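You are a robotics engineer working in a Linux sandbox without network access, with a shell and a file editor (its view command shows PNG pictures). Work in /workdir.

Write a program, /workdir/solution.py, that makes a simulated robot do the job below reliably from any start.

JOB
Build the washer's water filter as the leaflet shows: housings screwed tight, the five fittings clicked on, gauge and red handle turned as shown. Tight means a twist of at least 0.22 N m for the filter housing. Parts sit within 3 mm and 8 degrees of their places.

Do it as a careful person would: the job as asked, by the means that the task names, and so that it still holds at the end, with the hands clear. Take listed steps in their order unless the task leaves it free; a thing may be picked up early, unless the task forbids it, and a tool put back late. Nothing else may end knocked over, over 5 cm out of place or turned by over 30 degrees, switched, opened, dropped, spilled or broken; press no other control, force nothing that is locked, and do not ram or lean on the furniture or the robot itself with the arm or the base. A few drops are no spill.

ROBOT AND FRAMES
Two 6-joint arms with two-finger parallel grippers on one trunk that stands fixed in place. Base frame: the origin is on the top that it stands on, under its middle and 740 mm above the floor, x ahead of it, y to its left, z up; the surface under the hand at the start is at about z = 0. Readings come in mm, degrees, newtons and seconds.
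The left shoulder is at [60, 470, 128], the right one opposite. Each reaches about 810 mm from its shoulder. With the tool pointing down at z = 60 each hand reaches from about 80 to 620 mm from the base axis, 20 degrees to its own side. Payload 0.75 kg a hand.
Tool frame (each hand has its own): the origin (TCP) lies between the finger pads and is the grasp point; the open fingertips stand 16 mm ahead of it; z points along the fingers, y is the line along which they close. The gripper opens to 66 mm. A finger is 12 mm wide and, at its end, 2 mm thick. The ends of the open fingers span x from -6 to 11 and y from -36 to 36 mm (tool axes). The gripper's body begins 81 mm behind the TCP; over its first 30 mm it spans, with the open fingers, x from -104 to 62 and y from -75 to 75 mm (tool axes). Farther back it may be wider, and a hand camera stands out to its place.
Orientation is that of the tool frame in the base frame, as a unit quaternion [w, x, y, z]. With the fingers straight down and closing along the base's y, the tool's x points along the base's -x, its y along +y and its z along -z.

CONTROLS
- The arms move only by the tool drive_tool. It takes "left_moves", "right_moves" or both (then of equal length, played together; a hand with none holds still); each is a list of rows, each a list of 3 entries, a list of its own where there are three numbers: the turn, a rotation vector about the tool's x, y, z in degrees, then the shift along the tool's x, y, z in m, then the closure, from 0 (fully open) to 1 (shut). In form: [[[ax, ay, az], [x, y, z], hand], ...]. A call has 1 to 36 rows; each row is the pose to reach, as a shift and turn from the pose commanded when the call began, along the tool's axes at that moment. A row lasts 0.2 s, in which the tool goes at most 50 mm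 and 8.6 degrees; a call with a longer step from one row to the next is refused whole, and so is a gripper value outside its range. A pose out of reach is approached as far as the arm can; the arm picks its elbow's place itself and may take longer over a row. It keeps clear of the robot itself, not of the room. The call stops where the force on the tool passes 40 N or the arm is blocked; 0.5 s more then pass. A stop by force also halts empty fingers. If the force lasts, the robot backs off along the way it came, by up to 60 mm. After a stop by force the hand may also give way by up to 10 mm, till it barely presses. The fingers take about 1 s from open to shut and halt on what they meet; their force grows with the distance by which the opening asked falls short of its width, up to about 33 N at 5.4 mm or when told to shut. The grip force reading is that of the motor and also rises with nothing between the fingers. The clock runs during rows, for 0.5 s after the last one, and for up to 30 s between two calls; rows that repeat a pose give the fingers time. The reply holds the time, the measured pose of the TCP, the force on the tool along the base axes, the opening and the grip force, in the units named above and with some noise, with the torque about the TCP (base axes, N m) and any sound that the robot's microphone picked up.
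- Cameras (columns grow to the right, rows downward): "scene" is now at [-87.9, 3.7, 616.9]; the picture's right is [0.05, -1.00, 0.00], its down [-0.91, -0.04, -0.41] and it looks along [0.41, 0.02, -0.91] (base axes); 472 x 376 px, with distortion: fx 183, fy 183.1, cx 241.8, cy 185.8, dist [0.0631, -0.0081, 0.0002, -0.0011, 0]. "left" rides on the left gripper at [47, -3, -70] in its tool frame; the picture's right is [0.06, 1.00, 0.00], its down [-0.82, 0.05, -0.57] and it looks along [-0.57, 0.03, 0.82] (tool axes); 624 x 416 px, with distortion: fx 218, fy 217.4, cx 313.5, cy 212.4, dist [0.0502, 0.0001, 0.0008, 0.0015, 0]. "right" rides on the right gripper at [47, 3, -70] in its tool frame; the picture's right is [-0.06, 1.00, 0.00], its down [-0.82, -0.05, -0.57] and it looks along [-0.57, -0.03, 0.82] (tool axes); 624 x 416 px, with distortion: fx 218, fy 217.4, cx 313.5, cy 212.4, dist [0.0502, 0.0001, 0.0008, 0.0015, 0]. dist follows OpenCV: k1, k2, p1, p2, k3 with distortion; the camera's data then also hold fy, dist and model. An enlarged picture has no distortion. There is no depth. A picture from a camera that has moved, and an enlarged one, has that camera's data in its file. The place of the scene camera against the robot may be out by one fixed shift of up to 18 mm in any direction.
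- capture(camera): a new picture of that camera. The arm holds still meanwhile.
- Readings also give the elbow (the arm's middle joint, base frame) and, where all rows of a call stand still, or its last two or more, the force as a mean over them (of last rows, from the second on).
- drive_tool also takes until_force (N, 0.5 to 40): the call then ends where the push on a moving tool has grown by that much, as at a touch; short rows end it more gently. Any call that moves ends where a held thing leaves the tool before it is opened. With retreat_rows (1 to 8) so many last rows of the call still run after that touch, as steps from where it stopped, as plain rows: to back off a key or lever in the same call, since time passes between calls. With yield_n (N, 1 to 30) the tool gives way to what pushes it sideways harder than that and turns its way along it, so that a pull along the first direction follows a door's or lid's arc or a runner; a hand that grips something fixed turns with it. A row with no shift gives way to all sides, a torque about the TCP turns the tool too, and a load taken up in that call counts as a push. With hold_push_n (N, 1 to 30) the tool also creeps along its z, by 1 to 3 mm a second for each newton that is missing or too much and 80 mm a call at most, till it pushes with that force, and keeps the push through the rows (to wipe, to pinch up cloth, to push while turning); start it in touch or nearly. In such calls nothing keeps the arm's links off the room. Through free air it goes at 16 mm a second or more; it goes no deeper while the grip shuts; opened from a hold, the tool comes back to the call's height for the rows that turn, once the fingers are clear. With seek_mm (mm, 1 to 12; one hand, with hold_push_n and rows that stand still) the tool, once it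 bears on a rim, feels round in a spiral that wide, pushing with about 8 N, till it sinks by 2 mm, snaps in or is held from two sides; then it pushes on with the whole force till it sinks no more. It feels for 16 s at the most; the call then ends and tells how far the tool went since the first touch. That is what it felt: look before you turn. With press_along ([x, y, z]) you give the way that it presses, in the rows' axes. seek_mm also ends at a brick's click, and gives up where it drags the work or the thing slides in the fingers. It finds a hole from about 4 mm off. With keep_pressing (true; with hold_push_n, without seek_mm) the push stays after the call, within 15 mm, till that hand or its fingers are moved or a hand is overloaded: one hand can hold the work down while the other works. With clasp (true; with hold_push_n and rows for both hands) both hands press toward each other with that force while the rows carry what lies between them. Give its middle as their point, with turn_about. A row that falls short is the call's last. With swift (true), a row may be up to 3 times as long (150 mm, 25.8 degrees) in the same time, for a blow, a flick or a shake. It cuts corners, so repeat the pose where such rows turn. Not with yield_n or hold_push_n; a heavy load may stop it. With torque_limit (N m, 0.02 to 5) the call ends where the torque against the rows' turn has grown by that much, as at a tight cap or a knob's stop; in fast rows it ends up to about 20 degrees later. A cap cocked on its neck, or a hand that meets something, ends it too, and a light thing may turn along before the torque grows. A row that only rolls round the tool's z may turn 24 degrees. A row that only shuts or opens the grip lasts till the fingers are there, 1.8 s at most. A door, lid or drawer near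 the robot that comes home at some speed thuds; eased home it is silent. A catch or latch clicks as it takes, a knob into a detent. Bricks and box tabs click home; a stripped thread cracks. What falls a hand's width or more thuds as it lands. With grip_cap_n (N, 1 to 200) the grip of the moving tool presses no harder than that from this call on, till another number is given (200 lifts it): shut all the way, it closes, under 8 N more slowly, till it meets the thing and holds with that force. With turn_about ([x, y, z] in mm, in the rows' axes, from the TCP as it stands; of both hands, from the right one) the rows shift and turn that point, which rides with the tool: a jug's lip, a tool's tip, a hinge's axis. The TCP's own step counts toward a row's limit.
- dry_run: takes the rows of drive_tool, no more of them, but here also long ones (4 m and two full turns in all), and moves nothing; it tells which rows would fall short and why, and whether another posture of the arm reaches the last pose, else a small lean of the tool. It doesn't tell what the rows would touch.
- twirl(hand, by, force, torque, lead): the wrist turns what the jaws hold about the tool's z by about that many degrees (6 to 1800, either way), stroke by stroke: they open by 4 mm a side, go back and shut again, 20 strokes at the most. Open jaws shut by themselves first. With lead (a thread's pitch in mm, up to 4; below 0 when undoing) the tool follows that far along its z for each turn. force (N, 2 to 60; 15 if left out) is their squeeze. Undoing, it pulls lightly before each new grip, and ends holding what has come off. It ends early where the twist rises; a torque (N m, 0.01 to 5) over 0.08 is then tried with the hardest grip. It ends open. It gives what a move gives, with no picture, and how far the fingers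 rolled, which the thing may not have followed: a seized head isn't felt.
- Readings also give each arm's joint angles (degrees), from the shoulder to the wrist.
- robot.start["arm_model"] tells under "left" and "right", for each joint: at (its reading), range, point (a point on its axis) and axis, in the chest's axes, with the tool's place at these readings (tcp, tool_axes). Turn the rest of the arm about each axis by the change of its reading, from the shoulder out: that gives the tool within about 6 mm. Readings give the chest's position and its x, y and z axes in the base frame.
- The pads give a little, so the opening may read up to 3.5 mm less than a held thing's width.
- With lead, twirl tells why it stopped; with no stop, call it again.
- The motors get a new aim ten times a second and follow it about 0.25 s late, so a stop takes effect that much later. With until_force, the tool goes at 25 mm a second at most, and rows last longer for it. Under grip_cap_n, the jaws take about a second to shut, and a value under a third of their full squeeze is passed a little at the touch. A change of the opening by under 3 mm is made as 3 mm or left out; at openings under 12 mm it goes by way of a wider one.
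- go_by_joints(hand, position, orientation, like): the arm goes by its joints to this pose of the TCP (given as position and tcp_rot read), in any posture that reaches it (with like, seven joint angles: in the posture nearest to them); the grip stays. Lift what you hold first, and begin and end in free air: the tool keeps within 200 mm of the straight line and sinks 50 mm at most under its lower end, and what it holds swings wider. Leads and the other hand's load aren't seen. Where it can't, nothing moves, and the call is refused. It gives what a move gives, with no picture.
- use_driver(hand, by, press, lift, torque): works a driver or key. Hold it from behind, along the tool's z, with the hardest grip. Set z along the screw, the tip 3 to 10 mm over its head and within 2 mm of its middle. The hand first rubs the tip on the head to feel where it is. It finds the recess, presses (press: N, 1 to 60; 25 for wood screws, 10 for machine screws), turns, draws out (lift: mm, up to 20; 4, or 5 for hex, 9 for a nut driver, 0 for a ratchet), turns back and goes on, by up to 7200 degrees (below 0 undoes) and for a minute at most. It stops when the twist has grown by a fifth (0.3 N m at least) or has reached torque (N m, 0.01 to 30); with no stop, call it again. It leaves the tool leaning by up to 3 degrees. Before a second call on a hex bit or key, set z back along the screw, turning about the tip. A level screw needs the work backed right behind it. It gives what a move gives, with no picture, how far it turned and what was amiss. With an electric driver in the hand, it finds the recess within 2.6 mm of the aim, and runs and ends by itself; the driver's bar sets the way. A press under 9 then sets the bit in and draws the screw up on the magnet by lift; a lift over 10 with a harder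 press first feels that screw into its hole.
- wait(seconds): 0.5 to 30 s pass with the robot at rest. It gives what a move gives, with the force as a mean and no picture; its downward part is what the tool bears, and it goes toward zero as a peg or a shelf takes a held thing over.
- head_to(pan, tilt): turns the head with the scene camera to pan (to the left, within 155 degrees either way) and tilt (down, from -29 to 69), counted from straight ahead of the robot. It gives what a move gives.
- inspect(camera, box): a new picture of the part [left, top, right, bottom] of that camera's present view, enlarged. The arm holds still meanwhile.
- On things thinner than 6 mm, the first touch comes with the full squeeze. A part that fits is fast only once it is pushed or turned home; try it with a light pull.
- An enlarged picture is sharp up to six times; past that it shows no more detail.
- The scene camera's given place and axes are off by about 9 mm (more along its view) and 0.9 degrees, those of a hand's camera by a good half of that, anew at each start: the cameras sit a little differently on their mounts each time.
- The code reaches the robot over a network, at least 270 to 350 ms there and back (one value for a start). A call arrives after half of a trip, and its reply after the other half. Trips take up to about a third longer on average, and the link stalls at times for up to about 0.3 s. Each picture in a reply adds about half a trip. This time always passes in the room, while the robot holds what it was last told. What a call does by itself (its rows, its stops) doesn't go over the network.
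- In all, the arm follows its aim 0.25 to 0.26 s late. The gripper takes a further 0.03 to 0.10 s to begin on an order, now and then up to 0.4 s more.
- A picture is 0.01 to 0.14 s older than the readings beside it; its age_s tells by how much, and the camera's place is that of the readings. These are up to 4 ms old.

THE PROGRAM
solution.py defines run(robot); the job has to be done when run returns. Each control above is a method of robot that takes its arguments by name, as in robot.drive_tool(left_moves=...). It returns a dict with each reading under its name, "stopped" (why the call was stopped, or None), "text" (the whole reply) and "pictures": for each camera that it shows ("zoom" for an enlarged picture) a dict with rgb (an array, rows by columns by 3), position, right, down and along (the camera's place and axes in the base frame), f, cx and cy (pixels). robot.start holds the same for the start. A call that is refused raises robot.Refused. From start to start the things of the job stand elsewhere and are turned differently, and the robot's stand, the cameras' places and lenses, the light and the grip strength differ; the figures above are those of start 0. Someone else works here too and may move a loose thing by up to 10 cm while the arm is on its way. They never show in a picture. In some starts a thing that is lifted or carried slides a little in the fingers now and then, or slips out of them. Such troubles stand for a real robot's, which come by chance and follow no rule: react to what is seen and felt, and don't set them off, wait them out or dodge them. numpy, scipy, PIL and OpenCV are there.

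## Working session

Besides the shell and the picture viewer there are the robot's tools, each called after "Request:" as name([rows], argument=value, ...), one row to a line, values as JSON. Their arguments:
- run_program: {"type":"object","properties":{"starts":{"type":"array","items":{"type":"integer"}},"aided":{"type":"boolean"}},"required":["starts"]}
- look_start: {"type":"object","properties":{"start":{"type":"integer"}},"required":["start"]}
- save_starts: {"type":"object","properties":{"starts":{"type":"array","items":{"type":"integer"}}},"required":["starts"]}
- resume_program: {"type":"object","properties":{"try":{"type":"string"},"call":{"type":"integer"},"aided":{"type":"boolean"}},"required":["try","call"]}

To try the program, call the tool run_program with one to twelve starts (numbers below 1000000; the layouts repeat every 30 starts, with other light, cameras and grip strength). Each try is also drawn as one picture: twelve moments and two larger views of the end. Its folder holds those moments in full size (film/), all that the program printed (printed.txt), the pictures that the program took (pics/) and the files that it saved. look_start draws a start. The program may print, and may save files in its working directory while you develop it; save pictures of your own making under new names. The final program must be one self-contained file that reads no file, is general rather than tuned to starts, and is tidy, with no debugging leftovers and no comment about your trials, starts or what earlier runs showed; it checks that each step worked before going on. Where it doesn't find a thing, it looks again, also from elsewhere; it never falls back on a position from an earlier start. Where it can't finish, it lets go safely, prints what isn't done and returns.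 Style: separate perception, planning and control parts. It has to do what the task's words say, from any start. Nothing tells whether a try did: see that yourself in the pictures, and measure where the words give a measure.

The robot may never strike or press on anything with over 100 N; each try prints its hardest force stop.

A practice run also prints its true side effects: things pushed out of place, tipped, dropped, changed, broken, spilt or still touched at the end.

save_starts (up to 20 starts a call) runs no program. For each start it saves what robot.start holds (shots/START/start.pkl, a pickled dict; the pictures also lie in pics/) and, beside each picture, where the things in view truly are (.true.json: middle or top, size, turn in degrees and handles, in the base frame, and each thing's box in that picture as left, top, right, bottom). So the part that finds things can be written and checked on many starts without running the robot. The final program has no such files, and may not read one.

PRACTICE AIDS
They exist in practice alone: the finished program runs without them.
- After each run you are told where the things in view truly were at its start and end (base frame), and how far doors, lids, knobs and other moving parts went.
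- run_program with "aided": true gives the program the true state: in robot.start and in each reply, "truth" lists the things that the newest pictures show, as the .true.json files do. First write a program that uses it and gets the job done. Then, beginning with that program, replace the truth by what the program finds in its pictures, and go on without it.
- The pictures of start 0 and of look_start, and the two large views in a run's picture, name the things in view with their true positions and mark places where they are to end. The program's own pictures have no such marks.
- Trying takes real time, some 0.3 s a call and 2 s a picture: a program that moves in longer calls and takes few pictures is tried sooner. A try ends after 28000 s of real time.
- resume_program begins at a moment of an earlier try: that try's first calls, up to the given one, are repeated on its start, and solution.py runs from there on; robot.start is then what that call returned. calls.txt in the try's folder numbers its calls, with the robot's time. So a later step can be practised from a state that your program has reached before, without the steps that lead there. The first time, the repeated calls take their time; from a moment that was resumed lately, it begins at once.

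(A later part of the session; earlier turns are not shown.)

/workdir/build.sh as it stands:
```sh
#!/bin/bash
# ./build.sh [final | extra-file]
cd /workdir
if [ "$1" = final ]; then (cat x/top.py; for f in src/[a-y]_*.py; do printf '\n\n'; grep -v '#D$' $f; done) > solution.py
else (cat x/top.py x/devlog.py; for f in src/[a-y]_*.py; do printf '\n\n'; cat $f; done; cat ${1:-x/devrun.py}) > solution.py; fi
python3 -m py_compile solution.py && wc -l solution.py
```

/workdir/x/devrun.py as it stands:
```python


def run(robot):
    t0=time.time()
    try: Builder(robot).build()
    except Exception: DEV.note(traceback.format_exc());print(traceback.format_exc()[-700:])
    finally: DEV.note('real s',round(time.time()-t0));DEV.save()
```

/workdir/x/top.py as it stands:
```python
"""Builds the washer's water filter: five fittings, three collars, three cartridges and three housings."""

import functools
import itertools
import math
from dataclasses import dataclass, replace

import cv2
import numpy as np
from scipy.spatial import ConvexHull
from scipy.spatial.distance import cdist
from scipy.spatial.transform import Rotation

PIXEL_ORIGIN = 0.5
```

```bash
cd /workdir; cat src/p_job.py
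```

```text
# ======================================================================================
# Control: taking, putting down and mounting the parts
# ======================================================================================

FULL_PUSH, FORCE_READING_LIMIT = 32.0, 35.0
TIGHT_TWIST = 0.42


@dataclass
class Hold:
    """A part in a hand, with its pose in the tool's frame."""
    hand: Hand
    part: Part
    grasp: Grasp
    held: np.ndarray

    def pose(self):
        return self.hand.pose() @ self.held

    def body(self):
        return self.part.kind.solids, self.pose()

    def actual_grasp(self):
        return replace(self.grasp, tool=inverse(self.held))


class Builder:
    def __init__(self, robot):
        self.link = Link(robot)
        self.calibration = Calibration(robot.start)
        self.world = World(self.calibration)
        self.hands = {name: Hand(self.link, self.calibration, name) for name in HANDS}
        self.eyes = Eyes(self.link, self.world, self.hands)
        self.hold = None
        DEV.attach(self)  #D

    # ---------------------------------------------------------------- getting about

    def room(self, hand):
        other = next(other for other in self.hands.values() if other is not hand)
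        return Room(hand.arm, self.world.things() + self.world.fixtures() + arm_bodies(other.arm, other.joints(), OPEN_WIDTH))

    def travel(self, hand, T):
        load = apply(self.hold.held, skin(self.hold.part.kind.solids, 12)) if self.hold else None
        opening = max(hand.opening, hand.reading("width"))
        hand.follow(self.room(hand).route(hand.joints(), hand.goal(T), opening, load))

    def rest_pose(self, hand):
        side = np.sign(hand.arm.shoulder[1])
        return pose((230, side * 520, 300), tool_axes(side * 15))

    def park(self, *hands):
        for hand in hands:
            if np.linalg.norm((hand.pose() - self.rest_pose(hand))[:3, 3]) > 40:
                self.travel(hand, self.rest_pose(hand))

    def use(self, name):
        self.park(*[hand for hand in self.hands.values() if hand.name != name])
        return self.hands[name]

    # ---------------------------------------------------------------- getting to know the table

    def viewpoint(self, hand, spot, back, turn, tilt, height):
        """A pose that looks at a spot from the hand's own side, moved towards the shoulder till it is free."""
        room, home = self.room(hand), unit((hand.arm.shoulder - spot) * [1, 1, 0])
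        axes = tool_axes(heading(-home) + np.sign(hand.arm.shoulder[1]) * turn, tilt)
        for further, higher in itertools.product(range(0, 200, 20), (0, 40)):
            T = pose(spot + home * (back + further) + UP * (height + higher), axes)
            q = hand.arm.joints(T)
            if hand.arm.slack(q) > 8 and min(room.gaps(q, OPEN_WIDTH)) > 25:
                return T

    def calibrate(self, hand):
        """Look at the manifold from six sides, which shows the arm's errors."""
        looks = ((110, 0, 0, 190), (110, -80, 0, 150), (60, 80, 0, 150), (40, 0, 25, 150), (120, 30, -25, 170), (170, -30, 15, 150))
        for look in looks:
            T = self.viewpoint(hand, self.world.manifold()[:3, 3], *look)
            if T is not None:
                self.travel(hand, T)
                self.eyes.sight_manifold(hand.name, self.eyes.view(hand.name))
        self.calibration.refit()
        self.park(hand)

    def prepare(self):
        eyes = self.eyes
        for hand in self.hands.values():
            hand.resync()
            hand.follow([hand.goal(self.rest_pose(hand))])
            eyes.sight_fingers(hand.name, eyes.view(hand.name))
        self.link.call("head_to", pan=0, tilt=61)
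        table = eyes.table_view()
        if not eyes.find_manifold("scene", table, 4.0):
            raise Trouble("the manifold is not to be seen")
        eyes.find_leaflet(table, 4.0)
        eyes.survey(table, 3.0)
        for hand in self.hands.values():
            self.calibrate(hand)
        for part in self.world.parts:
            part.pose = None
        eyes.sight_manifold("scene", table)
        eyes.find_leaflet(table, 1.0)
        eyes.survey(table)
        DEV.note("state", self.calibration.state)  #D

    def resurvey(self):
        self.park(*self.hands.values())
        table = self.eyes.table_view()
        self.calibration.loosen((2, 2, 1))
        self.eyes.sight_manifold("scene", table)
        self.eyes.survey(table)

    def hunt(self, kind):
        """Search for a part with the head camera, and then with the hand cameras from all sides."""
        self.resurvey()
        middle = self.world.manifold()[:3, 3]
        for hand in self.hands.values():
            side = np.sign(hand.arm.shoulder[1])
            spots = [middle, (450, side * 130, 0), (420, side * 400, 0), (60, side * 180, 0)]
            for spot, turn in itertools.product(spots, (0, 110, -110)):
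                if any(part.pose is not None for part in self.world.loose(kind)):
                    return
                T = self.viewpoint(hand, np.array(spot), 0, turn, 0, 200)
                if T is not None:
                    self.travel(self.use(hand.name), T)
                    self.eyes.find_parts(hand.name, self.eyes.view(hand.name))

    # ---------------------------------------------------------------- taking and putting down

    def take(self, move):
        """Pick a part up; gives False if it has to be planned anew because the part has moved."""
        hand, part, grasp, kind = self.use(move.hand), move.part, move.grasp, move.part.kind
        away, distance = approach(kind, part.pose, grasp)

        def above(height):
            return shifted(part.pose @ grasp.tool, away * height)

        hand.opening = grasp.opening()
        self.travel(hand, above(distance))
        if not self.eyes.sight_part(hand.name, part):
            return False
        hand.line(above(distance - 15))
        hand.line(above(14))
        if not self.eyes.sight_part(hand.name, part, closely=True):
            hand.line(shifted(hand.pose(), away * (distance - 14)))
            return False
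        hand.settle(above(7), above(0), 0.8)
        hand.advance(above(0))
        width = hand.grip(0.0)
        DEV.status(hand, "  gripped")  #D
        if not grasp.width - 4.5 < width < grasp.width + 3:
            raise Trouble(f"the fingers closed to {width} mm on the {kind.name}")
        held = inverse(hand.pose()) @ part.pose
        held[1, 3] -= apply(held, apply(grasp.tool, PAD))[1]
        self.hold, part.pose = Hold(hand, part, grasp, held), None
        hand.line(shifted(hand.pose(), away * distance))
        self.check_hold()
        return True

    def check_hold(self, view=None):
        hold = self.hold
        hand, kind = hold.hand, hold.part.kind
        if hand.reading("width") < min(hold.grasp.width / 2, 8):
            raise Trouble(f"the {kind.name} has slipped out of the fingers")
        hold.held = self.eyes.sight_held(hand.name, view or self.eyes.view(hand.name), kind, hold.held)

    def let_go(self, opening, away, distance):
        hand, self.hold = self.hold.hand, None
        hand.relax()
        hand.grip(opening)
        hand.line(shifted(hand.pose(), away * distance))

    def put_down(self, postures, at, aside=None):
        hold = self.hold
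        hand, part = hold.hand, hold.part
        planner = Planner(self.world, part, at)
        wishes = [(grasp, posture, where) for where in (aside, hand.arm.shoulder) for posture in postures
                  for grasp in (hold.actual_grasp(), hold.grasp)]
        rests = (planner.put_down(hand.name, *wish)[1] for wish in wishes)
        rest = next((T for T in rests if T is not None), None)
        if rest is None:
            raise Trouble(f"there is no room to put the {part.kind.name} down")
        away, distance = approach(part.kind, rest, hold.grasp)

        def above(height):
            return shifted(rest @ inverse(hold.held), UP * height)

        DEV.note("  put down at", rest[:3, 3], posture_of(rest))  #D
        self.travel(hand, above(distance))
        hand.line(above(20))
        self.check_hold()
        hand.settle(above(7), above(0), 1.0)
        for height in (1.0, -1.0, -3.0, -5.0, -7.0):
            hand.advance(above(height))
            DEV.status(hand, f"    lowered {height} {(hand.pose() - above(0))[:3, 3]}")  #D
            if (hand.pose() - above(height))[2, 3] > 2.0:
                break
        part.pose = shifted(rest, (hold.pose() - rest)[:3, 3] * [1, 1, 0])
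        self.let_go(hold.grasp.opening(), away, distance)
        self.eyes.sight_part(hand.name, part)

    # ---------------------------------------------------------------- mounting

    def press_down(self, hand, tool_at, height_now, home, entry, most):
        """Go down until the height is home or a snap is heard, with no more force than it takes, and little
        before the entry is passed. Gives the height reached."""
        heard, push, height = len(self.link.sounds), 0.0, height_now()
        for _ in range(40):
            hand.advance(tool_at(max(height - 3.5, home - 1.0)), push)
            before, height = height, height_now()
            DEV.status(hand, f"    push {push} height {height:.1f} off {(hand.pose() - tool_at(height))[:2, 3]}")  #D
            if "snap" in " ".join(self.link.sounds[heard:]):
                return home
            push += 0.0 if before - height > 1.0 else 4.0
            strained = np.linalg.norm(hand.reading("wrist_force")) > FORCE_READING_LIMIT - 4
            if height < home - 0.3 or push > (most if height < entry - 2.5 else 5.0) or strained and before - height < 1.0:
                break
        return height

    def line_up(self, seat, height, offset=(0, 0)):
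        """Bring the held part over its seat, by sight; gives the tool's pose for each height, and the present height."""
        hold = self.hold
        hand, kind = hold.hand, hold.part.kind

        def tool_at(z):
            return M @ pose((*(seat[:2, 3] + offset), z), seat[:3, :3]) @ inverse(hold.held)

        for look in range(3):
            view = self.eyes.view(hand.name)
            M = self.eyes.sight_manifold(hand.name, view, [hold.body()])
            if M is None:
                raise Trouble("the manifold is not where it was")
            self.check_hold(view)
            miss = difference(hold.pose(), tool_at(height) @ hold.held)
            DEV.note("    miss", miss)  #D
            if look and np.linalg.norm(miss[:2]) < 0.5 and np.linalg.norm(miss[3:]) < 1.5:
                break
            if np.linalg.norm(miss[:2]) > 25 or angle_between(hold.held[:3, 2], inverse(hold.grasp.tool)[:3, 2]) > 14:
                raise Trouble(f"the {kind.name} can't be lined up with its seat")
            if np.linalg.norm(miss[:3]) > 6:
                hand.line(tool_at(max(height + 5, height + miss[2] - 10)))
            hand.settle(tool_at(height), tool_at(height - 15))
        return tool_at, lambda: (inverse(M) @ hold.pose())[2, 3]

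    def mount(self, at):
        hold = self.hold
        hand, part, kind = hold.hand, hold.part, hold.part.kind
        cost, seat = Planner(self.world, part, at).seating(hand.name, hold.grasp)
        if cost == np.inf:
            raise Trouble(f"the hand can't reach the seat of the {kind.name}")
        over = self.world.manifold() @ shifted(seat, UP * (kind.entry - kind.home + (12 if kind is HOUSING else 22)))
        self.travel(hand, over @ inverse(hold.held))
        entry, end = kind.entry, kind.home
        if kind is HOUSING:
            tool_at, _ = self.line_up(seat, kind.entry + 6)
            hand.line(tool_at(CUP_TOP + 10))
            entry, end = CUP_TOP, THREAD_TOP
        for offset in ((0, 0), (0, 0), (0.9, 0), (-0.9, 0), (0, 0.9), (0, -0.9)):
            tool_at, height_now = self.line_up(seat, entry + 4, offset)
            if kind is COLLAR:
                hand.advance(tool_at(entry - 3.5))
                DEV.status(hand, f"    collar height {height_now():.1f} off {(hand.pose() - tool_at(height_now()))[:2, 3]}")  #D
                break
            if self.press_down(hand, tool_at, height_now, end, entry, 5.0 if kind is HOUSING else 24.0) < entry - 2.5:
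                break
            hand.line(tool_at(entry + 9))
        else:
            raise Trouble(f"the {kind.name} does not go onto its seat")
        self.calibration.loosen((1.0, 1.0, 0.4))
        part.seat = seat
        self.let_go(14.0 if kind is COLLAR else hold.grasp.opening(), UP, 30)

    def press_home(self, hand, part, rise):
        """Press on the top of a mounted part with the fingertips."""
        kind, M = part.kind, self.world.manifold()
        axes = tool_axes(heading(hand.pose()[:3, 1]) - 90)

        def tool_at(z):
            return pose(apply(M, (*part.seat[:2, 3], z + kind.height)) - axes @ (3.6, 0, FINGERTIP), axes)

        top = kind.entry - kind.height if kind is COLLAR else kind.home
        start = max(top, kind.home + rise) + 5
        hand.line(tool_at(start + 12))
        hand.grip(kind.press)
        hand.settle(tool_at(start), tool_at(start - 15), 0.6)
        self.calibration.loosen((1.0, 1.0, 0.4))
        self.press_down(hand, tool_at, lambda: start + (hand.pose() - tool_at(start))[2, 3], kind.home, np.inf,
                        10.0 if kind is COLLAR else FULL_PUSH)
        hand.relax()
        hand.line(tool_at(start + 18))
        hand.grip(OPEN_WIDTH)

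    def finish(self, hand, part):
        """See that a mounted part is home, and help it there."""
        if part.kind is HOUSING:
            return self.screw(hand, part)
        for attempt in range(3):
            offset = self.eyes.sight_seated(hand.name, part)
            if offset is None:
                part.seat = None
                raise Trouble(f"the {part.kind.name} is not on its seat")
            if offset[2] < 1.3:
                return
            self.press_home(hand, part, offset[2])
        raise Trouble(f"the {part.kind.name} does not go home")

    def screw(self, hand, part):
        """Turn a housing in strokes, the last of them in small steps until the twist has risen."""
        sense, turned, free = hand.arm.sense, 0.0, []

        def tool_at(roll, rise=0.0):
            top = THREAD_TOP - (THREAD_TOP - HOUSING.home) * min(turned / THREAD_TURN, 1) + 79 + rise
            q = hand.arm.joints(pose(apply(M, (*part.seat[:2, 3], top)), tool_axes(0)))
            return hand.arm.tool([*q[:5], sense * roll])

        for stroke in range(12):
            M, room = self.world.manifold(), self.room(hand)
            room = Room(hand.arm, self.world.things(without=part) + self.world.fixtures())
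            rolls = np.arange(-155, 156, 10)
            clear = [min(room.gaps(hand.arm.joints(tool_at(roll)), OPEN_WIDTH)) > 3 for roll in rolls]
            runs = [[roll for roll, _ in run] for ok, run in itertools.groupby(zip(rolls, clear), lambda pair: pair[1]) if ok]
            first, *_, last = max(runs + [[0, 0]], key=len)
            if last - first < 40:
                raise Trouble("there is no room to turn the housing")
            hand.opening = OPEN_WIDTH
            self.travel(hand, tool_at(first, 34))
            M = self.eyes.sight_manifold(hand.name, self.eyes.view(hand.name))
            if M is None:
                raise Trouble("the manifold is not where it was")
            hand.line(tool_at(first, 8))
            hand.settle(tool_at(first, 4), tool_at(first, -4))
            hand.advance(tool_at(first))
            if abs(hand.grip(0.0) - HOUSING.width) > 4:
                raise Trouble("the housing is not between the fingers")
            hand.way[5], roll, tight = sense, first, False
            while roll < last and not tight:
                twist = hand.reading("wrist_torque")[2] - np.median(free or [0.07])
                step = min(last - roll, 2.0 if twist > 0.09 else 8.0 if turned > THREAD_TURN - 110 else 30.0)
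                roll, turned = roll + step, turned + step
                hand.advance(tool_at(roll), 8.0)
                lag = roll - sense * hand.calibration.arms[hand.name].joints(hand.pose())[5]
                DEV.status(hand, f"    turned {turned} lag {lag:.1f} off {(hand.pose() - tool_at(roll))[:3, 3]}")  #D
                free += [hand.reading("wrist_torque")[2]] if turned < 600 else []
                tight = hand.reading("wrist_torque")[2] - np.median(free) > TIGHT_TWIST
            hand.relax()
            hand.grip(OPEN_WIDTH)
            hand.line(shifted(hand.pose(), UP * 34))
            self.calibration.loosen((1.0, 1.0, 0.4))
            if tight:
                offset = self.eyes.sight_seated(hand.name, part)
                return
        raise Trouble("the housing does not get tight")

    # ---------------------------------------------------------------- the job

    def recover(self):
        """Leave whatever was going on with the hands empty and clear."""
        for hand in self.hands.values():
            hold = self.hold if self.hold and self.hold.hand is hand else None
            if hold and hand.reading("width") < min(hold.grasp.width / 2, 8):
                hold = self.hold = None
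            if not hold and hand.opening < hand.reading("width") + 3 < OPEN_WIDTH:
                hand.opening = min(OPEN_WIDTH, hand.reading("width") + 16)
                hand.rows([np.zeros(6)])
            if not hand.in_step or hand.pose()[2, 3] < 200:
                hand.back_off(50)
            if hold:
                self.put_down((UPRIGHT, LYING), None, hand.arm.shoulder)

    def install(self, kind, at):
        for _ in range(12):
            if not any(part.pose is not None for part in self.world.loose(kind)):
                self.hunt(kind)
            move = plan_move(self.world, kind, at)
            DEV.note(f" move {move.part.kind.name} {move.hand} lean {move.grasp.lean} cost {move.cost:.1f} -> {move.posture}")  #D
            if not self.take(move):
                continue
            if move.posture is None:
                self.mount(at)
                return self.finish(self.hands[move.hand], move.part)
            self.put_down([move.posture], at if move.aside is None else None, move.aside)
        raise Trouble(f"the {kind.name} does not get to its seat")

    def build(self):
        self.prepare()
        undone = []
        for kind, at in STEPS:
            for attempt in range(3):
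                DEV.note(f"== {kind.name} {at} attempt {attempt}")  #D
                try:
                    self.install(kind, at)
                    break
                except Trouble as trouble:
                    print(f"{kind.name}: {trouble}")
                    DEV.note("TROUBLE", trouble)  #D
                    self.recover()
                    if any(part.seat is not None and part.kind is kind and tuple(part.seat[:2, 3]) == at for part in self.world.parts):
                        break
                    self.resurvey()
            else:
                undone.append(kind.name)
        self.park(*self.hands.values())
        print("Not done: " + ", ".join(undone) if undone else "The water filter is built.")


def run(robot):
    Builder(robot).build()
```

```bash
cd /workdir; ./build.sh
```

```text
2060 solution.py
```

Request:
run_program(starts=[0], aided=true)

```text
start 0: the program ran to its end; ended at 2767 s after 1573 calls; force stops 0; side effects: none; picture: runs/017_start0/film.png
truly, at the start (base frame, mm): filter manifold middle [209.0, 7.0, 34.0], turned -107.0 degrees; sealing collar middle [389.0, 377.0, 5.0], turned -160.0 degrees; sediment cartridge middle [129.0, -248.0, 46.0], turned 86.0 degrees; sealing collar middle [281.0, 355.0, 5.0], turned -132.0 degrees; carbon cartridge middle [432.0, 68.0, 46.0], turned -35.0 degrees; sealing collar middle [370.0, 223.0, 5.0], turned 127.0 degrees; resin cartridge middle [380.0, -140.0, 46.0], turned 62.0 degrees; filter housing middle [489.0, 262.0, 27.0], turned 9.0 degrees; filter housing middle [80.0, 280.0, 27.0], turned -42.0 degrees; filter housing middle [439.0, 482.0, 27.0], turned -87.0 degrees; inlet coupling middle [360.0, -81.0, 13.0], turned -8.0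 degrees; outlet coupling middle [257.0, -341.0, 13.0], turned -41.0 degrees; valve handle middle [295.0, -249.0, 12.0], turned -137.0 degrees; bleed cap middle [456.0, -222.0, 10.0], turned -34.0 degrees; pressure gauge middle [389.0, -276.0, 17.0], turned 112.0 degrees; filter leaflet middle [623.0, -65.0, 133.0], turned -89.0 degrees
truly, at the end (base frame, mm): filter manifold middle [209.0, 7.0, 34.0], turned -107.0 degrees; sealing collar middle [211.0, -85.0, 38.0], turned 76.0 degrees; sediment cartridge middle [262.0, 83.0, 81.0], turned 113.0 degrees; sealing collar middle [235.0, -2.0, 39.0], turned 180.0 degrees; carbon cartridge middle [237.0, -1.0, 80.0], turned -50.0 degrees; sealing collar middle [261.0, 83.0, 39.0], turned 110.0 degrees; resin cartridge middle [211.0, -85.0, 81.0], turned 68.0 degrees; filter housing middle [210.0, -86.0, 89.0], turned 104.0 degrees; filter housing middle [261.0, 83.0, 89.0], turned 22.0 degrees; filter housing middle [439.0, 482.0, 27.0], turned -87.0 degrees; inlet coupling middle [215.0, 149.0, 59.0], turned 27.0 degrees; outlet coupling middle [134.0, -115.0, 61.0], turned 58.0 degrees; valve handle middle [295.0, -249.0, 12.0], turned -137.0 degrees; bleed cap middle [175.0, 17.0, 48.0], turned -23.0 degrees; pressure gauge middle [287.0, -45.0, 18.0], turned -82.0 degrees
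inlet coupling: the inlet coupling is not where it was
valve handle: stopped in row 12 (right hand): the held thing left the tool; the commanded pose is now the measured one
valve handle: neither hand can take the valve handle
valve handle: neither hand can take the valve handle
pressure gauge: neither hand can take the pressure gauge
pressure gauge: neither hand can take the pressure gauge
pressure gauge: neither hand can take the pressure gauge
outlet coupling: the outlet coupling is not where it was
resin cartridge: stopped in row 6 (right hand): the held thing left the tool; the commanded pose is now the measured one
housing: the housing is not where it was
housing: a pose is out of reach
housing: a pose is out of reach
housing: a pose is out of reach
Not done: valve handle, pressure gauge, housing
```

```bash
cd /workdir; ls runs/017_start0 | head; wc runs/017_start0/log.txt; grep -v -E "settle|turned" runs/017_start0/log.txt | cut -c1-200 | head -230
```

```text
calls.txt
film
film.png
log.pkl
log.txt
pics
printed.txt
solution.py
 1190 17438 97127 runs/017_start0/log.txt
   3   fingers left 0.8 [ 5.75  0.43 -1.68  0.05  0.04 -0.08]
   7   fingers right 0.65 [-2.42  0.74  4.85 -0.56  0.26 -0.12]
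  17   manifold search [(38656, 0.86), (38655, 0.86)]
  17     found sediment cartridge upright [ 149. -250.   43.] 2228 0.8 0.85 err [20.1 -2.  -2.8] tilt 0/2
  17     found carbon cartridge upright [453.  72.  47.] 2736 0.7 0.86 err [20.5  3.8  1.3] tilt 0/1
  17     found resin cartridge upright [ 400. -138.   48.] 3079 0.83 0.9 err [20.   2.   2.3] tilt 0/2
  17     found housing lying [510. 269.  27.] 5636 0.78 0.63 err [21.4  7.4 -0.5] tilt 90/88
  17     found housing lying [455. 488.  32.] 5437 0.65 0.61 err [15.6  5.8  4.6] tilt 90/89
  17     found housing lying [ 95. 281.  29.] 4109 0.72 0.78 err [14.9  1.3  2. ] tilt 90/90
  17     found collar upright [406. 382.   8.] 984 0.65 0.91 err [17.   5.4  3.3] tilt 0/1
  17     found collar upright [388. 227.   8.] 960 0.71 0.91 err [17.7  4.3  3.1] tilt 0/1
  17     found collar upright [296. 359.   8.] 922 0.69 0.92 err [15.5  4.3  2.7] tilt 0/1
  17     found pressure gauge upright [ 410. -275.   19.] 1332 0.62 0.64 err [20.8  0.9  2.1] tilt 0/0
  17     found valve handle lying [ 320. -251.    6.] 844 0.6 0.74 err [24.7 -2.2 -5.7] tilt 90/89
  17     found outlet coupling lying [ 280. -344.    7.] 730 0.61 0.89 err [23.3 -2.9 -5.9] tilt 90/90
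  17     found inlet coupling lying [384. -79.   7.] 787 0.68 0.85 err [23.9  1.5 -5.7] tilt 90/89
  17     found bleed cap upright [ 482. -222.    8.] 604 0.83 1.0 err [25.7  0.5 -2.3] tilt 0/0
  19     manifold left 0.86 396 px 114 [  4.68 -20.53  -0.31  -1.06   0.01  -3.45]
  21     manifold left 0.92 228 px 6 [ 1.7  -2.16 -0.69 -0.25  0.22 -0.06]
  24     manifold left 0.86 358 px 8 [-1.4   1.65  0.38  0.02  0.09  0.01]
  26     manifold left 0.86 341 px 10 [ 0.27 -1.01 -0.03 -0.03 -0.12 -0.09]
  28     manifold left 0.86 328 px 5 [-0.14  0.02 -0.77 -0.04 -0.06  0.06]
  30     manifold left 0.74 320 px 4 [ 0.47 -1.03 -0.54 -0.13 -0.09 -0.03]
  33     manifold right 0.86 382 px 68 [  0.92 -12.2    2.32  -0.57   0.88   2.35]
  35     manifold right 0.89 327 px 6 [-1.22 -0.77 -0.14 -0.21  0.07  0.07]
  38     manifold right 0.9 421 px 5 [-0.17 -1.14 -0.3  -0.14  0.02 -0.06]
  40     manifold right 0.88 309 px 8 [-0.89 -1.44 -0.32 -0.29  0.29  0.1 ]
  42     manifold right 0.84 296 px 4 [ 0.03 -0.4  -0.36 -0.14  0.12  0.05]
  44     manifold right 0.84 271 px 4 [-0.18 -0.86  0.14 -0.12  0.12  0.01]
  45     manifold scene 0.85 511 px 75 [-6.02  8.76  3.65  0.23  0.16  0.78]
  45     found sediment cartridge upright [ 133. -249.   45.] 2169 0.76 0.78 err [ 4.4 -0.9 -1.1] tilt 0/0
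  45     found carbon cartridge upright [442.  66.  44.] 2747 0.7 0.87 err [ 9.8 -2.2 -1.7] tilt 0/1
  45     found resin cartridge upright [ 388. -143.   44.] 3076 0.82 0.88 err [ 7.9 -2.9 -1.5] tilt 0/1
  45     found housing lying [500. 260.  27.] 5732 0.77 0.61 err [10.9 -1.5  0.4] tilt 90/90
  45     found housing lying [450. 481.  27.] 5431 0.65 0.6 err [10.9 -0.7  0.3] tilt 90/89
  45     found housing lying [ 88. 279.  27.] 4090 0.72 0.77 err [ 8.1 -0.7 -0.1] tilt 90/90
  45     found collar upright [379. 222.   5.] 952 0.7 0.93 err [ 9.1 -1.3  0.3] tilt 0/0
  45     found collar upright [399. 376.   5.] 976 0.65 0.89 err [10.1 -1.   0.5] tilt 0/0
  45     found collar upright [290. 354.   5.] 918 0.68 0.91 err [ 8.8 -0.6  0.1] tilt 0/0
  45     found pressure gauge upright [ 395. -279.   17.] 1330 0.62 0.58 err [ 5.5 -3.1  0.2] tilt 0/0
  45     found valve handle lying [ 301. -252.   10.] 820 0.59 0.76 err [ 6.5 -2.9 -1.7] tilt 90/89
  45     found outlet coupling lying [ 262. -343.   11.] 712 0.6 0.82 err [ 4.8 -2.2 -1.8] tilt 90/90
  45     found inlet coupling lying [367. -83.  11.] 768 0.66 0.81 err [ 7.  -2.3 -1.8] tilt 90/90
  45     found bleed cap upright [ 464. -226.    8.] 593 0.81 1.0 err [ 8.1 -3.6 -1.6] tilt 0/0
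  45 state [   0.15    0.4    -0.42   -0.62   -0.85    2.85    0.     -0.1     0.31    0.01   -0.19    0.     -1.13    3.62    4.43    0.14    0.07    0.1    -0.47    0.49   -0.55   -0.68    0.67    2
    0.26    0.19    0.     -0.14    0.69   -5.32   -0.18   -0.39   -0.19   -7.14    0.83   -2.34   -0.02    0.26   -0.69  214.92    5.84 -107.11]
  45 == inlet coupling (-138.0, -36.0) attempt 0
  45  move inlet coupling right lean -102 cost 7.8 -> lying
  48     part [(608, 0.64, 0.45)] [-0.21 -0.6  -3.11  0.01 -0.35  0.  ] err [ 3.8 -2.2 -2.4] tilt 90/90
  48     searched 607 0.64 0.45 [-0.19 -0.35 -3.04 -0.11 -0.52 -0.01] err [ 3.9 -2.3 -2.1] tilt 90/89
  51     part [(578, 0.59, 0.48)] [0.24 0.42 0.33 0.08 0.3  0.  ] err [ 4.3 -2.  -1.7] tilt 90/90
  58   gripped F [1.9, 2.7, 7.2] Tz -0.08 w 23.4 33.0
  60     held 0.51 109 [-0.1  -0.2  -1.06  0.57  0.09 -0.01] g [-5.66  0.06  4.81]
  60   put down at [108.1  109.55  12.5 ] lying
  64     held 0.65 131 [-0.11  0.19 -0.04  0.35  0.23 -0.02] g [-5.66  0.17  4.62]
  67     lowered 1.0 [-1.07 -1.16  1.03] F [0.2, -3.1, 3.2] Tz 0.08 w 23.4 32.7
  68     lowered -1.0 [-0.97 -0.27  0.32] F [2.2, 3.4, 4.5] Tz 0.07 w 23.4 33.3
  69     lowered -3.0 [-1.07 -0.26  0.12] F [0.9, 2.0, 7.9] Tz 0.05 w 23.4 33.2
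  73     part [(666, 0.68, 0.67)] [ 3.41 -0.66 -0.32  0.08 -0.58  0.  ] err [ 6.6 -0.2 -1.2] tilt 90/90
  73  move inlet coupling left lean 48 cost 9.6 -> upright
  78     part [(646, 0.68, 0.65)] [ 5.08  0.56  2.01  0.1  -0.88  0.  ] err [ 2.5 -3.3 -0.6] tilt 90/90
  81     part [(655, 0.67, 0.6)] [ 0.33  0.54  0.31  0.09  0.32 -0.  ] err [ 2.  -3.5 -0.1] tilt 90/90
  85   gripped F [-1.8, -0.2, 4.3] Tz 0.17 w 23.4 33.2
  87     held 0.56 118 [ 0.03  0.56 -0.73  0.43 -0.62 -0.19] g [13.67 -0.05 16.39]
  87   put down at [270. 240.   0.] upright
  91     held 0.39 84 [ 0.02 -0.06 -0.06  0.43 -0.15 -0.05] g [13.68 -0.02 16.47]
  95     lowered 1.0 [-0.87 -0.1   0.61] F [2.2, 0.3, 4.2] Tz -0.15 w 23.4 33.0
  96     lowered -1.0 [-1.36 -0.   -0.39] F [2.9, -0.9, 4.2] Tz -0.18 w 23.4 33.3
  97     lowered -3.0 [-1.76  0.3  -1.79] F [3.5, 0.4, 4.7] Tz -0.19 w 23.4 33.4
  98     lowered -5.0 [-1.77  0.21 -1.8 ] F [-0.6, 3.1, 11.5] Tz -0.07 w 23.4 33.4
 102     part [(344, 0.32, 0.46)] [ 0.53  0.01 -1.13 -0.13  0.14  0.  ] err [ 4.5  0.7 -1.2] tilt 0/0
 102     searched 343 0.32 0.47 [ 0.54 -0.07 -1.19 -0.04  0.18 60.  ] err [ 4.5  0.7 -1.3] tilt 0/0
 102 TROUBLE the inlet coupling is not where it was
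 117     manifold scene 0.84 505 px 13 [-0.07  0.15 -0.08 -0.02  0.06  0.05]
 117     found sediment cartridge upright [ 133. -249.   45.] 2220 0.78 0.77 err [ 4.4 -1.1 -1.2] tilt 0/0
 117     found carbon cartridge upright [442.  66.  44.] 2754 0.7 0.88 err [ 9.8 -2.3 -1.7] tilt 0/1
 117     found resin cartridge upright [ 388. -143.   44.] 3094 0.83 0.87 err [ 7.9 -2.9 -1.6] tilt 0/1
 117     found housing lying [500. 260.  27.] 5734 0.77 0.62 err [10.8 -1.6  0.3] tilt 90/90
 117     found housing lying [450. 481.  27.] 5415 0.65 0.61 err [10.9 -0.7  0.1] tilt 90/89
 117     found housing lying [ 88. 279.  27.] 4079 0.72 0.78 err [ 8.  -0.9  0.1] tilt 90/90
 117     found collar upright [399. 376.   5.] 970 0.64 0.9 err [10.1 -1.   0.3] tilt 0/0
 117     found collar upright [379. 222.   5.] 955 0.7 0.91 err [ 9.2 -1.3  0.1] tilt 0/0
 117     found collar upright [290. 354.   5.] 934 0.69 0.92 err [ 8.8 -0.6 -0. ] tilt 0/0
 117     found pressure gauge upright [ 394. -279.   17.] 1314 0.61 0.59 err [ 5.5 -3.2  0.3] tilt 0/0
 117     found valve handle lying [ 302. -252.   10.] 808 0.58 0.76 err [ 6.6 -3.1 -1.7] tilt 90/89
 117     found outlet coupling lying [ 262. -343.   11.] 705 0.59 0.8 err [ 4.8 -2.4 -1.9] tilt 90/90
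 117     found inlet coupling upright [273. 238.  21.] 556 0.55 0.8 err [ 8.9 -0.6 -0.3] tilt 0/0
 117     found bleed cap upright [ 464. -226.    8.] 594 0.81 1.0 err [ 8.1 -3.7 -1.6] tilt 0/0
 117 == inlet coupling (-138.0, -36.0) attempt 1
 117  move inlet coupling left lean 0 cost 3.9 -> None
 119     part [(408, 0.63, 0.76)] [-2.54  0.31 -1.8  -0.03 -0.2   0.06] err [ 6.3 -0.3 -2.1] tilt 0/0
 122     part [(454, 0.62, 0.63)] [-0.09 -0.91 -0.14 -0.05 -0.04 -0.03] err [ 6.2 -1.2 -2.3] tilt 0/0
 125   gripped F [1.0, -2.9, 8.0] Tz -0.01 w 23.9 33.2
 127     held 0.56 103 [-0.5   1.23  1.72  0.9   0.22 -0.  ] g [ 3.85 -0.15 17.05]
 129     manifold left 0.86 127 px 9 [-0.42 -1.93 -0.08  0.13  0.02 -0.28]
 129     held 0.54 105 [-0.05  0.15  0.35 -0.05 -0.06 -0.  ] g [ 4.   -0.17 16.7 ]
 129     miss [ 0.07 -1.52 18.29 -0.    0.05  0.26]
 136     manifold left 0.68 97 px 5 [ 0.4  -0.91  0.31 -0.08  0.07 -0.03]
 136     held 0.49 92 [-0.05  0.05  0.45 -0.27 -0.09  0.  ] g [ 4.05 -0.2  16.25]
 136     miss [-0.11  0.53 -0.99 -0.59 -0.01 -0.17]
 142     manifold left 0.72 107 px 4 [ 0.23 -0.19 -0.03 -0.    0.09 -0.03]
 142     held 0.49 90 [ 0.06 -0.04 -0.29  0.07 -0.04 -0.  ] g [ 4.   -0.15 16.53]
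 142     miss [-0.96 -0.82 -2.01  0.13  0.36  0.25]
 148     push 0.0 height 53.9 off [ 0.17 -0.13] F [-0.3, -1.3, 4.5] Tz 0.09 w 23.9 33.4
 149     push 0.0 height 52.0 off [ 0.57 -0.33] F [0.2, -1.7, 5.5] Tz 0.05 w 23.9 33.0
 150     push 0.0 height 49.3 off [0.07 0.46] F [-1.0, -1.3, 6.2] Tz 0.0 w 23.9 32.9
 151     push 0.0 height 47.7 off [0.27 0.45] F [-1.1, 1.6, 9.8] Tz -0.01 w 23.9 33.0
 152     push 0.0 height 47.0 off [0.26 0.64] F [0.3, 0.4, 9.8] Tz -0.03 w 23.9 33.2
 153     push 4.0 height 44.2 off [0.06 0.33] F [-1.8, 2.7, 11.8] Tz 0.02 w 23.9 33.8
 154     push 4.0 height 43.4 off [0.35 0.33] F [-0.7, 1.7, 16.0] Tz -0.01 w 23.9 33.6
 155     push 8.0 height 42.1 off [0.04 0.21] F [1.3, -1.1, 21.3] Tz 0.0 w 23.9 33.3
 156     push 8.0 height 41.3 off [0.04 0.51] F [-0.7, 1.0, 21.8] Tz 0.01 w 23.9 32.8
 157     push 12.0 height 41.0 off [0.03 0.49] F [0.4, 0.9, 23.2] Tz 0.0 w 23.9 33.2
 158    !! drive_tool None snap
 158     push 16.0 height 39.3 off [0.03 0.59] F [-1.6, 0.1, 22.0] Tz 0.0 w 23.9 33.3
 162     manifold left 0.78 135 px 7 [ 0.04  0.1  -0.05  0.03  0.01 -0.08]
 162     seated 0.69 109 [ 0.12 -0.59 -1.75  0.14  0.11  0.  ] TRUE xy [-0.2 -1. ] z [38.0, 80.0] yaw 134 tilt 0 mani [209.0, 7.0] -107.0
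 162 == valve handle (-66.0, -36.0) attempt 0
 162  move pressure gauge right lean 0 cost 2.8 -> upright
 166     part [(1449, 0.81, 0.69)] [ 0.22  3.88 -0.69 -0.06 -0.03  0.02] err [ 1.8 -4.5 -0.4] tilt 0/0
 169     part [(1261, 0.72, 0.56)] [ 0.23 -0.33 -0.2   0.01  0.03 -0.02] err [ 2.  -4.1 -0.6] tilt 0/0
 173   gripped F [-0.6, -0.6, 6.1] Tz -0.04 w 39.3 32.6
 175     held 0.67 132 [ 0.02  0.01 -0.39  0.23  0.11 -0.  ] g [ 3.74  0.17 33.54]
 175   put down at [  30. -210.    0.] upright
 176    !! drive_tool stopped in row 12 (right hand): the held thing left the tool; the commanded pose is now the measured one None
 176 TROUBLE stopped in row 12 (right hand): the held thing left the tool; the commanded pose is now the measured one
 190     manifold scene 0.84 463 px 12 [ 0.05  0.84 -0.02  0.01  0.04  0.16]
 190     found sediment cartridge upright [ 132. -249.   45.] 2226 0.78 0.76 err [ 3.1 -1.  -1.1] tilt 0/0
 190     found carbon cartridge upright [441.  66.  44.] 2795 0.71 0.88 err [ 8.6 -2.5 -1.7] tilt 0/1
 190     found resin cartridge upright [ 387. -143.   44.] 3093 0.83 0.88 err [ 6.7 -3.1 -1.6] tilt 0/1
 190     found housing lying [499. 260.  27.] 5741 0.78 0.62 err [10.1 -1.8  0. ] tilt 90/90
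 190     found housing lying [449. 481.  27.] 5435 0.65 0.61 err [10.  -1.1  0.2] tilt 90/89
 190     found housing lying [ 87. 279.  27.] 4099 0.72 0.77 err [ 7.1 -0.7 -0.1] tilt 90/90
 190     found collar upright [398. 376.   5.] 987 0.65 0.9 err [ 9.1 -1.3  0.3] tilt 0/0
 190     found collar upright [378. 221.   5.] 947 0.7 0.93 err [ 8.1 -1.5  0.1] tilt 0/0
 190     found collar upright [289. 354.   5.] 931 0.69 0.92 err [ 7.8 -0.8 -0. ] tilt 0/0
 190     found valve handle lying [ 300. -252.   10.] 808 0.58 0.77 err [ 5.2 -3.2 -1.7] tilt 90/89
 190     found outlet coupling lying [ 260. -343.   11.] 706 0.59 0.84 err [ 3.3 -2.4 -1.8] tilt 90/90
 190     found bleed cap upright [ 463. -226.    8.] 594 0.81 1.0 err [ 6.8 -4.  -1.6] tilt 0/0
 190 == valve handle (-66.0, -36.0) attempt 1
 190  move outlet coupling right lean 78 cost 3.3 -> lying
 192     part [(641, 0.68, 0.59)] [-2.33 -1.49 -1.83 -0.14  0.67 -0.  ] err [ 0.6 -2.7 -3.3] tilt 90/90
 195     part [(578, 0.61, 0.63)] [ 0.06 -0.56  0.19 -0.12 -0.    0.  ] err [ 0.8 -2.8 -3.8] tilt 90/89
 201   gripped F [-2.6, -4.1, 14.9] Tz 0.07 w 23.4 33.0
 203     held 0.59 127 [-0.01 -0.51  0.28 -0.69  0.37  0.04] g [15.14  0.04 10.51]
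 203   put down at [  40.45 -228.1    12.5 ] lying
 207     held 0.57 122 [ 0.15 -0.21  0.09  0.42 -0.21 -0.02] g [15.01  0.2  10.7 ]
 209     lowered 1.0 [-0.   -0.28  0.74] F [-0.2, 1.1, 5.1] Tz -0.04 w 23.4 32.8
 210     lowered -1.0 [-0.41 -0.07 -0.56] F [0.1, 2.1, 5.7] Tz -0.01 w 23.4 33.1
 211     lowered -3.0 [-0.41 -0.08 -2.27] F [0.3, 1.3, 4.3] Tz -0.05 w 23.4 32.9
 212     lowered -5.0 [-0.41 -0.08 -2.37] F [0.8, 1.4, 16.6] Tz -0.04 w 23.4 33.7
 216     part [(607, 0.63, 0.66)] [-3.65 -1.96 -0.81 -0.25  0.17  0.  ] err [ 3.1  2.  -2.4] tilt 90/89
 216  move resin cartridge right lean 0 cost 2.7 -> upright
 218     part [(1738, 0.78, 0.91)] [-3.4  -0.49  0.9   0.36  0.74  1.46] err [ 3.9 -3.9 -0.8] tilt 0/0
 221     part [(2003, 0.78, 0.77)] [-0.08  0.45 -0.22  0.05  0.15  0.24] err [ 3.9 -3.5 -1. ] tilt 0/0
 228   gripped F [-4.8, -4.1, 2.6] Tz 0.0 w 33.3 33.2
 230     held 0.8 190 [-0.55 -0.67 -0.13 -0.27  0.11  0.  ] g [ 2.53  0.42 80.44]
 230   put down at [360. -60.   0.] upright
 233     held 0.78 186 [ 0.17  0.22  0.09  0.15 -0.1  -0.  ] g [ 2.26  0.45 80.35]
 239     lowered 1.0 [ 0.42 -0.67 -0.02] F [-3.6, -5.0, 0.2] Tz 0.01 w 33.3 32.8
 240     lowered -1.0 [ 0.42 -0.87 -0.42] F [1.1, 1.3, 7.0] Tz 0.01 w 33.3 32.9
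 241     lowered -3.0 [ 0.32 -0.87 -0.52] F [-2.6, -3.6, 7.6] Tz -0.01 w 33.3 32.9
 245     part [(1706, 0.77, 0.91)] [ 0.57 -0.24 -0.67  0.26 -0.54 -0.  ] err [ 4.9 -3.7 -0.7] tilt 0/0
 245 TROUBLE neither hand can take the valve handle
 260     manifold scene 0.84 461 px 12 [-0.01  0.25 -0.05 -0.    0.02  0.01]
 260     found sediment cartridge upright [ 132. -249.   45.] 2220 0.78 0.76 err [ 3.1 -1.1 -1.2] tilt 0/0
 260     found carbon cartridge upright [441.  66.  44.] 2796 0.71 0.88 err [ 8.7 -2.5 -1.8] tilt 0/1
 260     found resin cartridge upright [363. -60.  45.] 2883 0.82 0.9 err [ 6.7 -2.4 -1.3] tilt 0/1
 260     found housing lying [499. 260.  27.] 5735 0.77 0.62 err [ 9.7 -1.9  0.4] tilt 90/90
 260     found housing lying [449. 481.  27.] 5396 0.64 0.61 err [10.1 -1.   0.1] tilt 90/89
 260     found housing lying [ 87. 279.  27.] 4093 0.72 0.77 err [ 7.1 -0.8  0.1] tilt 90/90
 260     found collar upright [398. 376.   5.] 977 0.65 0.91 err [ 9.1 -1.3  0.4] tilt 0/0
 260     found collar upright [378. 221.   5.] 954 0.7 0.93 err [ 8.1 -1.5  0.1] tilt 0/0
 260     found collar upright [289. 354.   5.] 940 0.69 0.92 err [ 7.9 -0.7 -0.1] tilt 0/0
 260     found valve handle lying [ 300. -252.   10.] 797 0.57 0.76 err [ 5.1 -3.1 -1.5] tilt 90/89
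 260     found outlet coupling lying [  33. -211.   12.] 642 0.61 0.78 err [ 3.5 -0.2 -1.1] tilt 90/89
 260     found bleed cap upright [ 463. -226.    8.] 590 0.81 1.0 err [ 6.7 -4.  -1.6] tilt 0/0
 260 == valve handle (-66.0, -36.0) attempt 2
 260 TROUBLE neither hand can take the valve handle
 269     manifold scene 0.84 463 px 12 [-0.03  0.04 -0.04 -0.01  0.03  0.01]
 269     found sediment cartridge upright [ 132. -249.   45.] 2225 0.78 0.77 err [ 3.1 -1.  -1.1] tilt 0/0
 269     found carbon cartridge upright [441.  65.  44.] 2795 0.71 0.87 err [ 8.6 -2.5 -1.7] tilt 0/1
 269     found resin cartridge upright [363. -60.  45.] 2878 0.82 0.89 err [ 6.7 -2.4 -1.3] tilt 0/1
 269     found housing lying [499. 260.  27.] 5753 0.78 0.62 err [ 9.7 -1.9  0.3] tilt 90/90
 269     found housing lying [449. 481.  27.] 5429 0.65 0.61 err [10.  -1.1  0.1] tilt 90/89
 269     found housing lying [ 87. 279.  27.] 4096 0.72 0.76 err [ 7.1 -0.8  0. ] tilt 90/90
 269     found collar upright [378. 221.   5.] 958 0.7 0.93 err [ 8.1 -1.6  0.1] tilt 0/0
 269     found collar upright [398. 376.   5.] 975 0.65 0.91 err [ 9.1 -1.3  0.3] tilt 0/0
 269     found collar upright [289. 354.   5.] 934 0.69 0.91 err [ 7.8 -0.8 -0. ] tilt 0/0
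 269     found valve handle lying [ 300. -252.   10.] 806 0.58 0.76 err [ 5.3 -3.2 -1.8] tilt 90/89
 269     found outlet coupling lying [  34. -211.   12.] 649 0.62 0.78 err [ 3.5 -0.2 -1.1] tilt 90/90
 269     found bleed cap upright [ 463. -226.    8.] 593 0.81 1.0 err [ 6.8 -4.  -1.6] tilt 0/0
 269 == bleed cap (0.0, -36.0) attempt 0
 269  move bleed cap right lean 0 cost 4.2 -> None
 271     part [(388, 0.8, 0.92), (322, 0.66, 0.63)] [-3.43 -0.58 -1.24 -0.08  0.01 -0.03] err [ 3.4 -4.6 -2.9] tilt 0/0
 274     part [(369, 0.75, 0.84)] [-0.07  0.29  0.09 -0.01  0.12 -0.06] err [ 3.3 -4.3 -2.8] tilt 0/0
 281   gripped F [2.0, 0.6, 7.4] Tz -0.02 w 19.8 33.2
 283     held 0.98 34 [-0.12 -0.24 -0.05 -0.09 -0.04 -0.  ] g [ 3.16  0.05 18.24]
 286     manifold right 0.82 238 px 9 [-0.41  0.93  0.35  0.01  0.28  0.01]
 286     held 0.81 25 [-0.04 -0.08  0.08 -0.08  0.02 -0.  ] g [ 3.24  0.05 18.17]
 286     miss [-0.07 -0.5  19.18 -0.42  0.18 -0.22]
 293     manifold right 0.8 224 px 4 [-0.4   0.11 -0.03  0.03  0.26  0.04]
 293     held 0.66 19 [ 0.06  0.09 -0.09 -0.01 -0.01  0.  ] g [ 3.14  0.04 18.25]
 293     miss [ 1.25  0.85 -0.23  0.06 -0.06  0.04]
 299     manifold right 0.78 215 px 3 [-0.47  0.03  0.11  0.04  0.21  0.04]
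 299     held 0.91 18 [-0.03 -0.02  0.04 -0.02  0.02 -0.  ] g [ 3.17  0.05 18.22]
 299     miss [-0.46 -1.98 -0.8  -0.37  0.37  0.1 ]
 305     push 0.0 height 52.9 off [ 0.28 -0.3 ] F [-0.5, -0.3, 3.6] Tz 0.02 w 19.8 32.6
 306     push 0.0 height 50.5 off [0.87 0.09] F [1.0, 3.5, 4.6] Tz 0.01 w 19.8 32.9
 307     push 0.0 height 48.9 off [ 0.16 -0.02] F [-0.2, 5.4, 5.3] Tz 0.05 w 19.8 33.1
 308     push 0.0 height 46.9 off [-0.14  0.18] F [0.3, 4.0, 4.0] Tz 0.05 w 19.8 32.7
 309     push 0.0 height 44.1 off [-0.15  0.16] F [-0.5, 1.0, 4.0] Tz -0.01 w 19.8 32.6
 310     push 0.0 height 41.9 off [-0.06  0.35] F [0.3, 4.3, 4.2] Tz -0.01 w 19.8 32.8
 311     push 0.0 height 39.1 off [0.03 0.63] F [0.0, 1.5, 4.6] Tz 0.01 w 19.8 33.2
 312     push 0.0 height 38.5 off [-0.07  0.43] F [-0.7, 0.5, 5.3] Tz 0.06 w 19.8 32.9
 313     push 4.0 height 38.3 off [-0.07  0.44] F [-0.5, -0.1, 9.4] Tz 0.0 w 19.8 33.5
 314     push 8.0 height 38.1 off [-0.07  0.34] F [1.2, 9.4, 16.0] Tz -0.01 w 19.8 33.0
 315    !! drive_tool None snap
 318     manifold right 0.84 216 px 7 [-0.29 -0.06  0.15 -0.01  0.13  0.  ]
 318     seated 0.73 39 [ 0.08  0.26 -1.29 -0.11 -0.    0.  ] TRUE xy [-0.6  0.3] z [38.0, 58.0] yaw 85 tilt 0 mani [209.0, 7.0] -107.0
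 318 == pressure gauge (66.0, -36.0) attempt 0
 329     manifold scene 0.84 424 px 11 [ 0.06 -0.46 -0.03 -0.05  0.01  0.  ]
 329     found sediment cartridge upright [ 132. -250.   45.] 2225 0.78 0.76 err [ 3.2 -1.9 -1.2] tilt 0/0
 329     found carbon cartridge upright [441.  65.  44.] 2784 0.71 0.87 err [ 8.8 -3.3 -1.7] tilt 0/1
 329     found resin cartridge upright [363. -61.  45.] 2878 0.82 0.9 err [ 7.  -3.3 -1.3] tilt 0/1
 329     found housing lying [499. 259.  27.] 5735 0.77 0.62 err [10.  -2.8  0.3] tilt 90/90
 329     found housing lying [449. 480.  27.] 5432 0.65 0.61 err [10.4 -1.9  0.1] tilt 90/89
 329     found housing lying [ 87. 279.  27.] 4103 0.72 0.76 err [ 7.3 -1.5 -0. ] tilt 90/90
 329     found collar upright [398. 375.   5.] 975 0.64 0.91 err [ 9.4 -2.1  0.3] tilt 0/0
 329     found collar upright [378. 221.   5.] 953 0.7 0.93 err [ 8.3 -2.4  0.1] tilt 0/0
```

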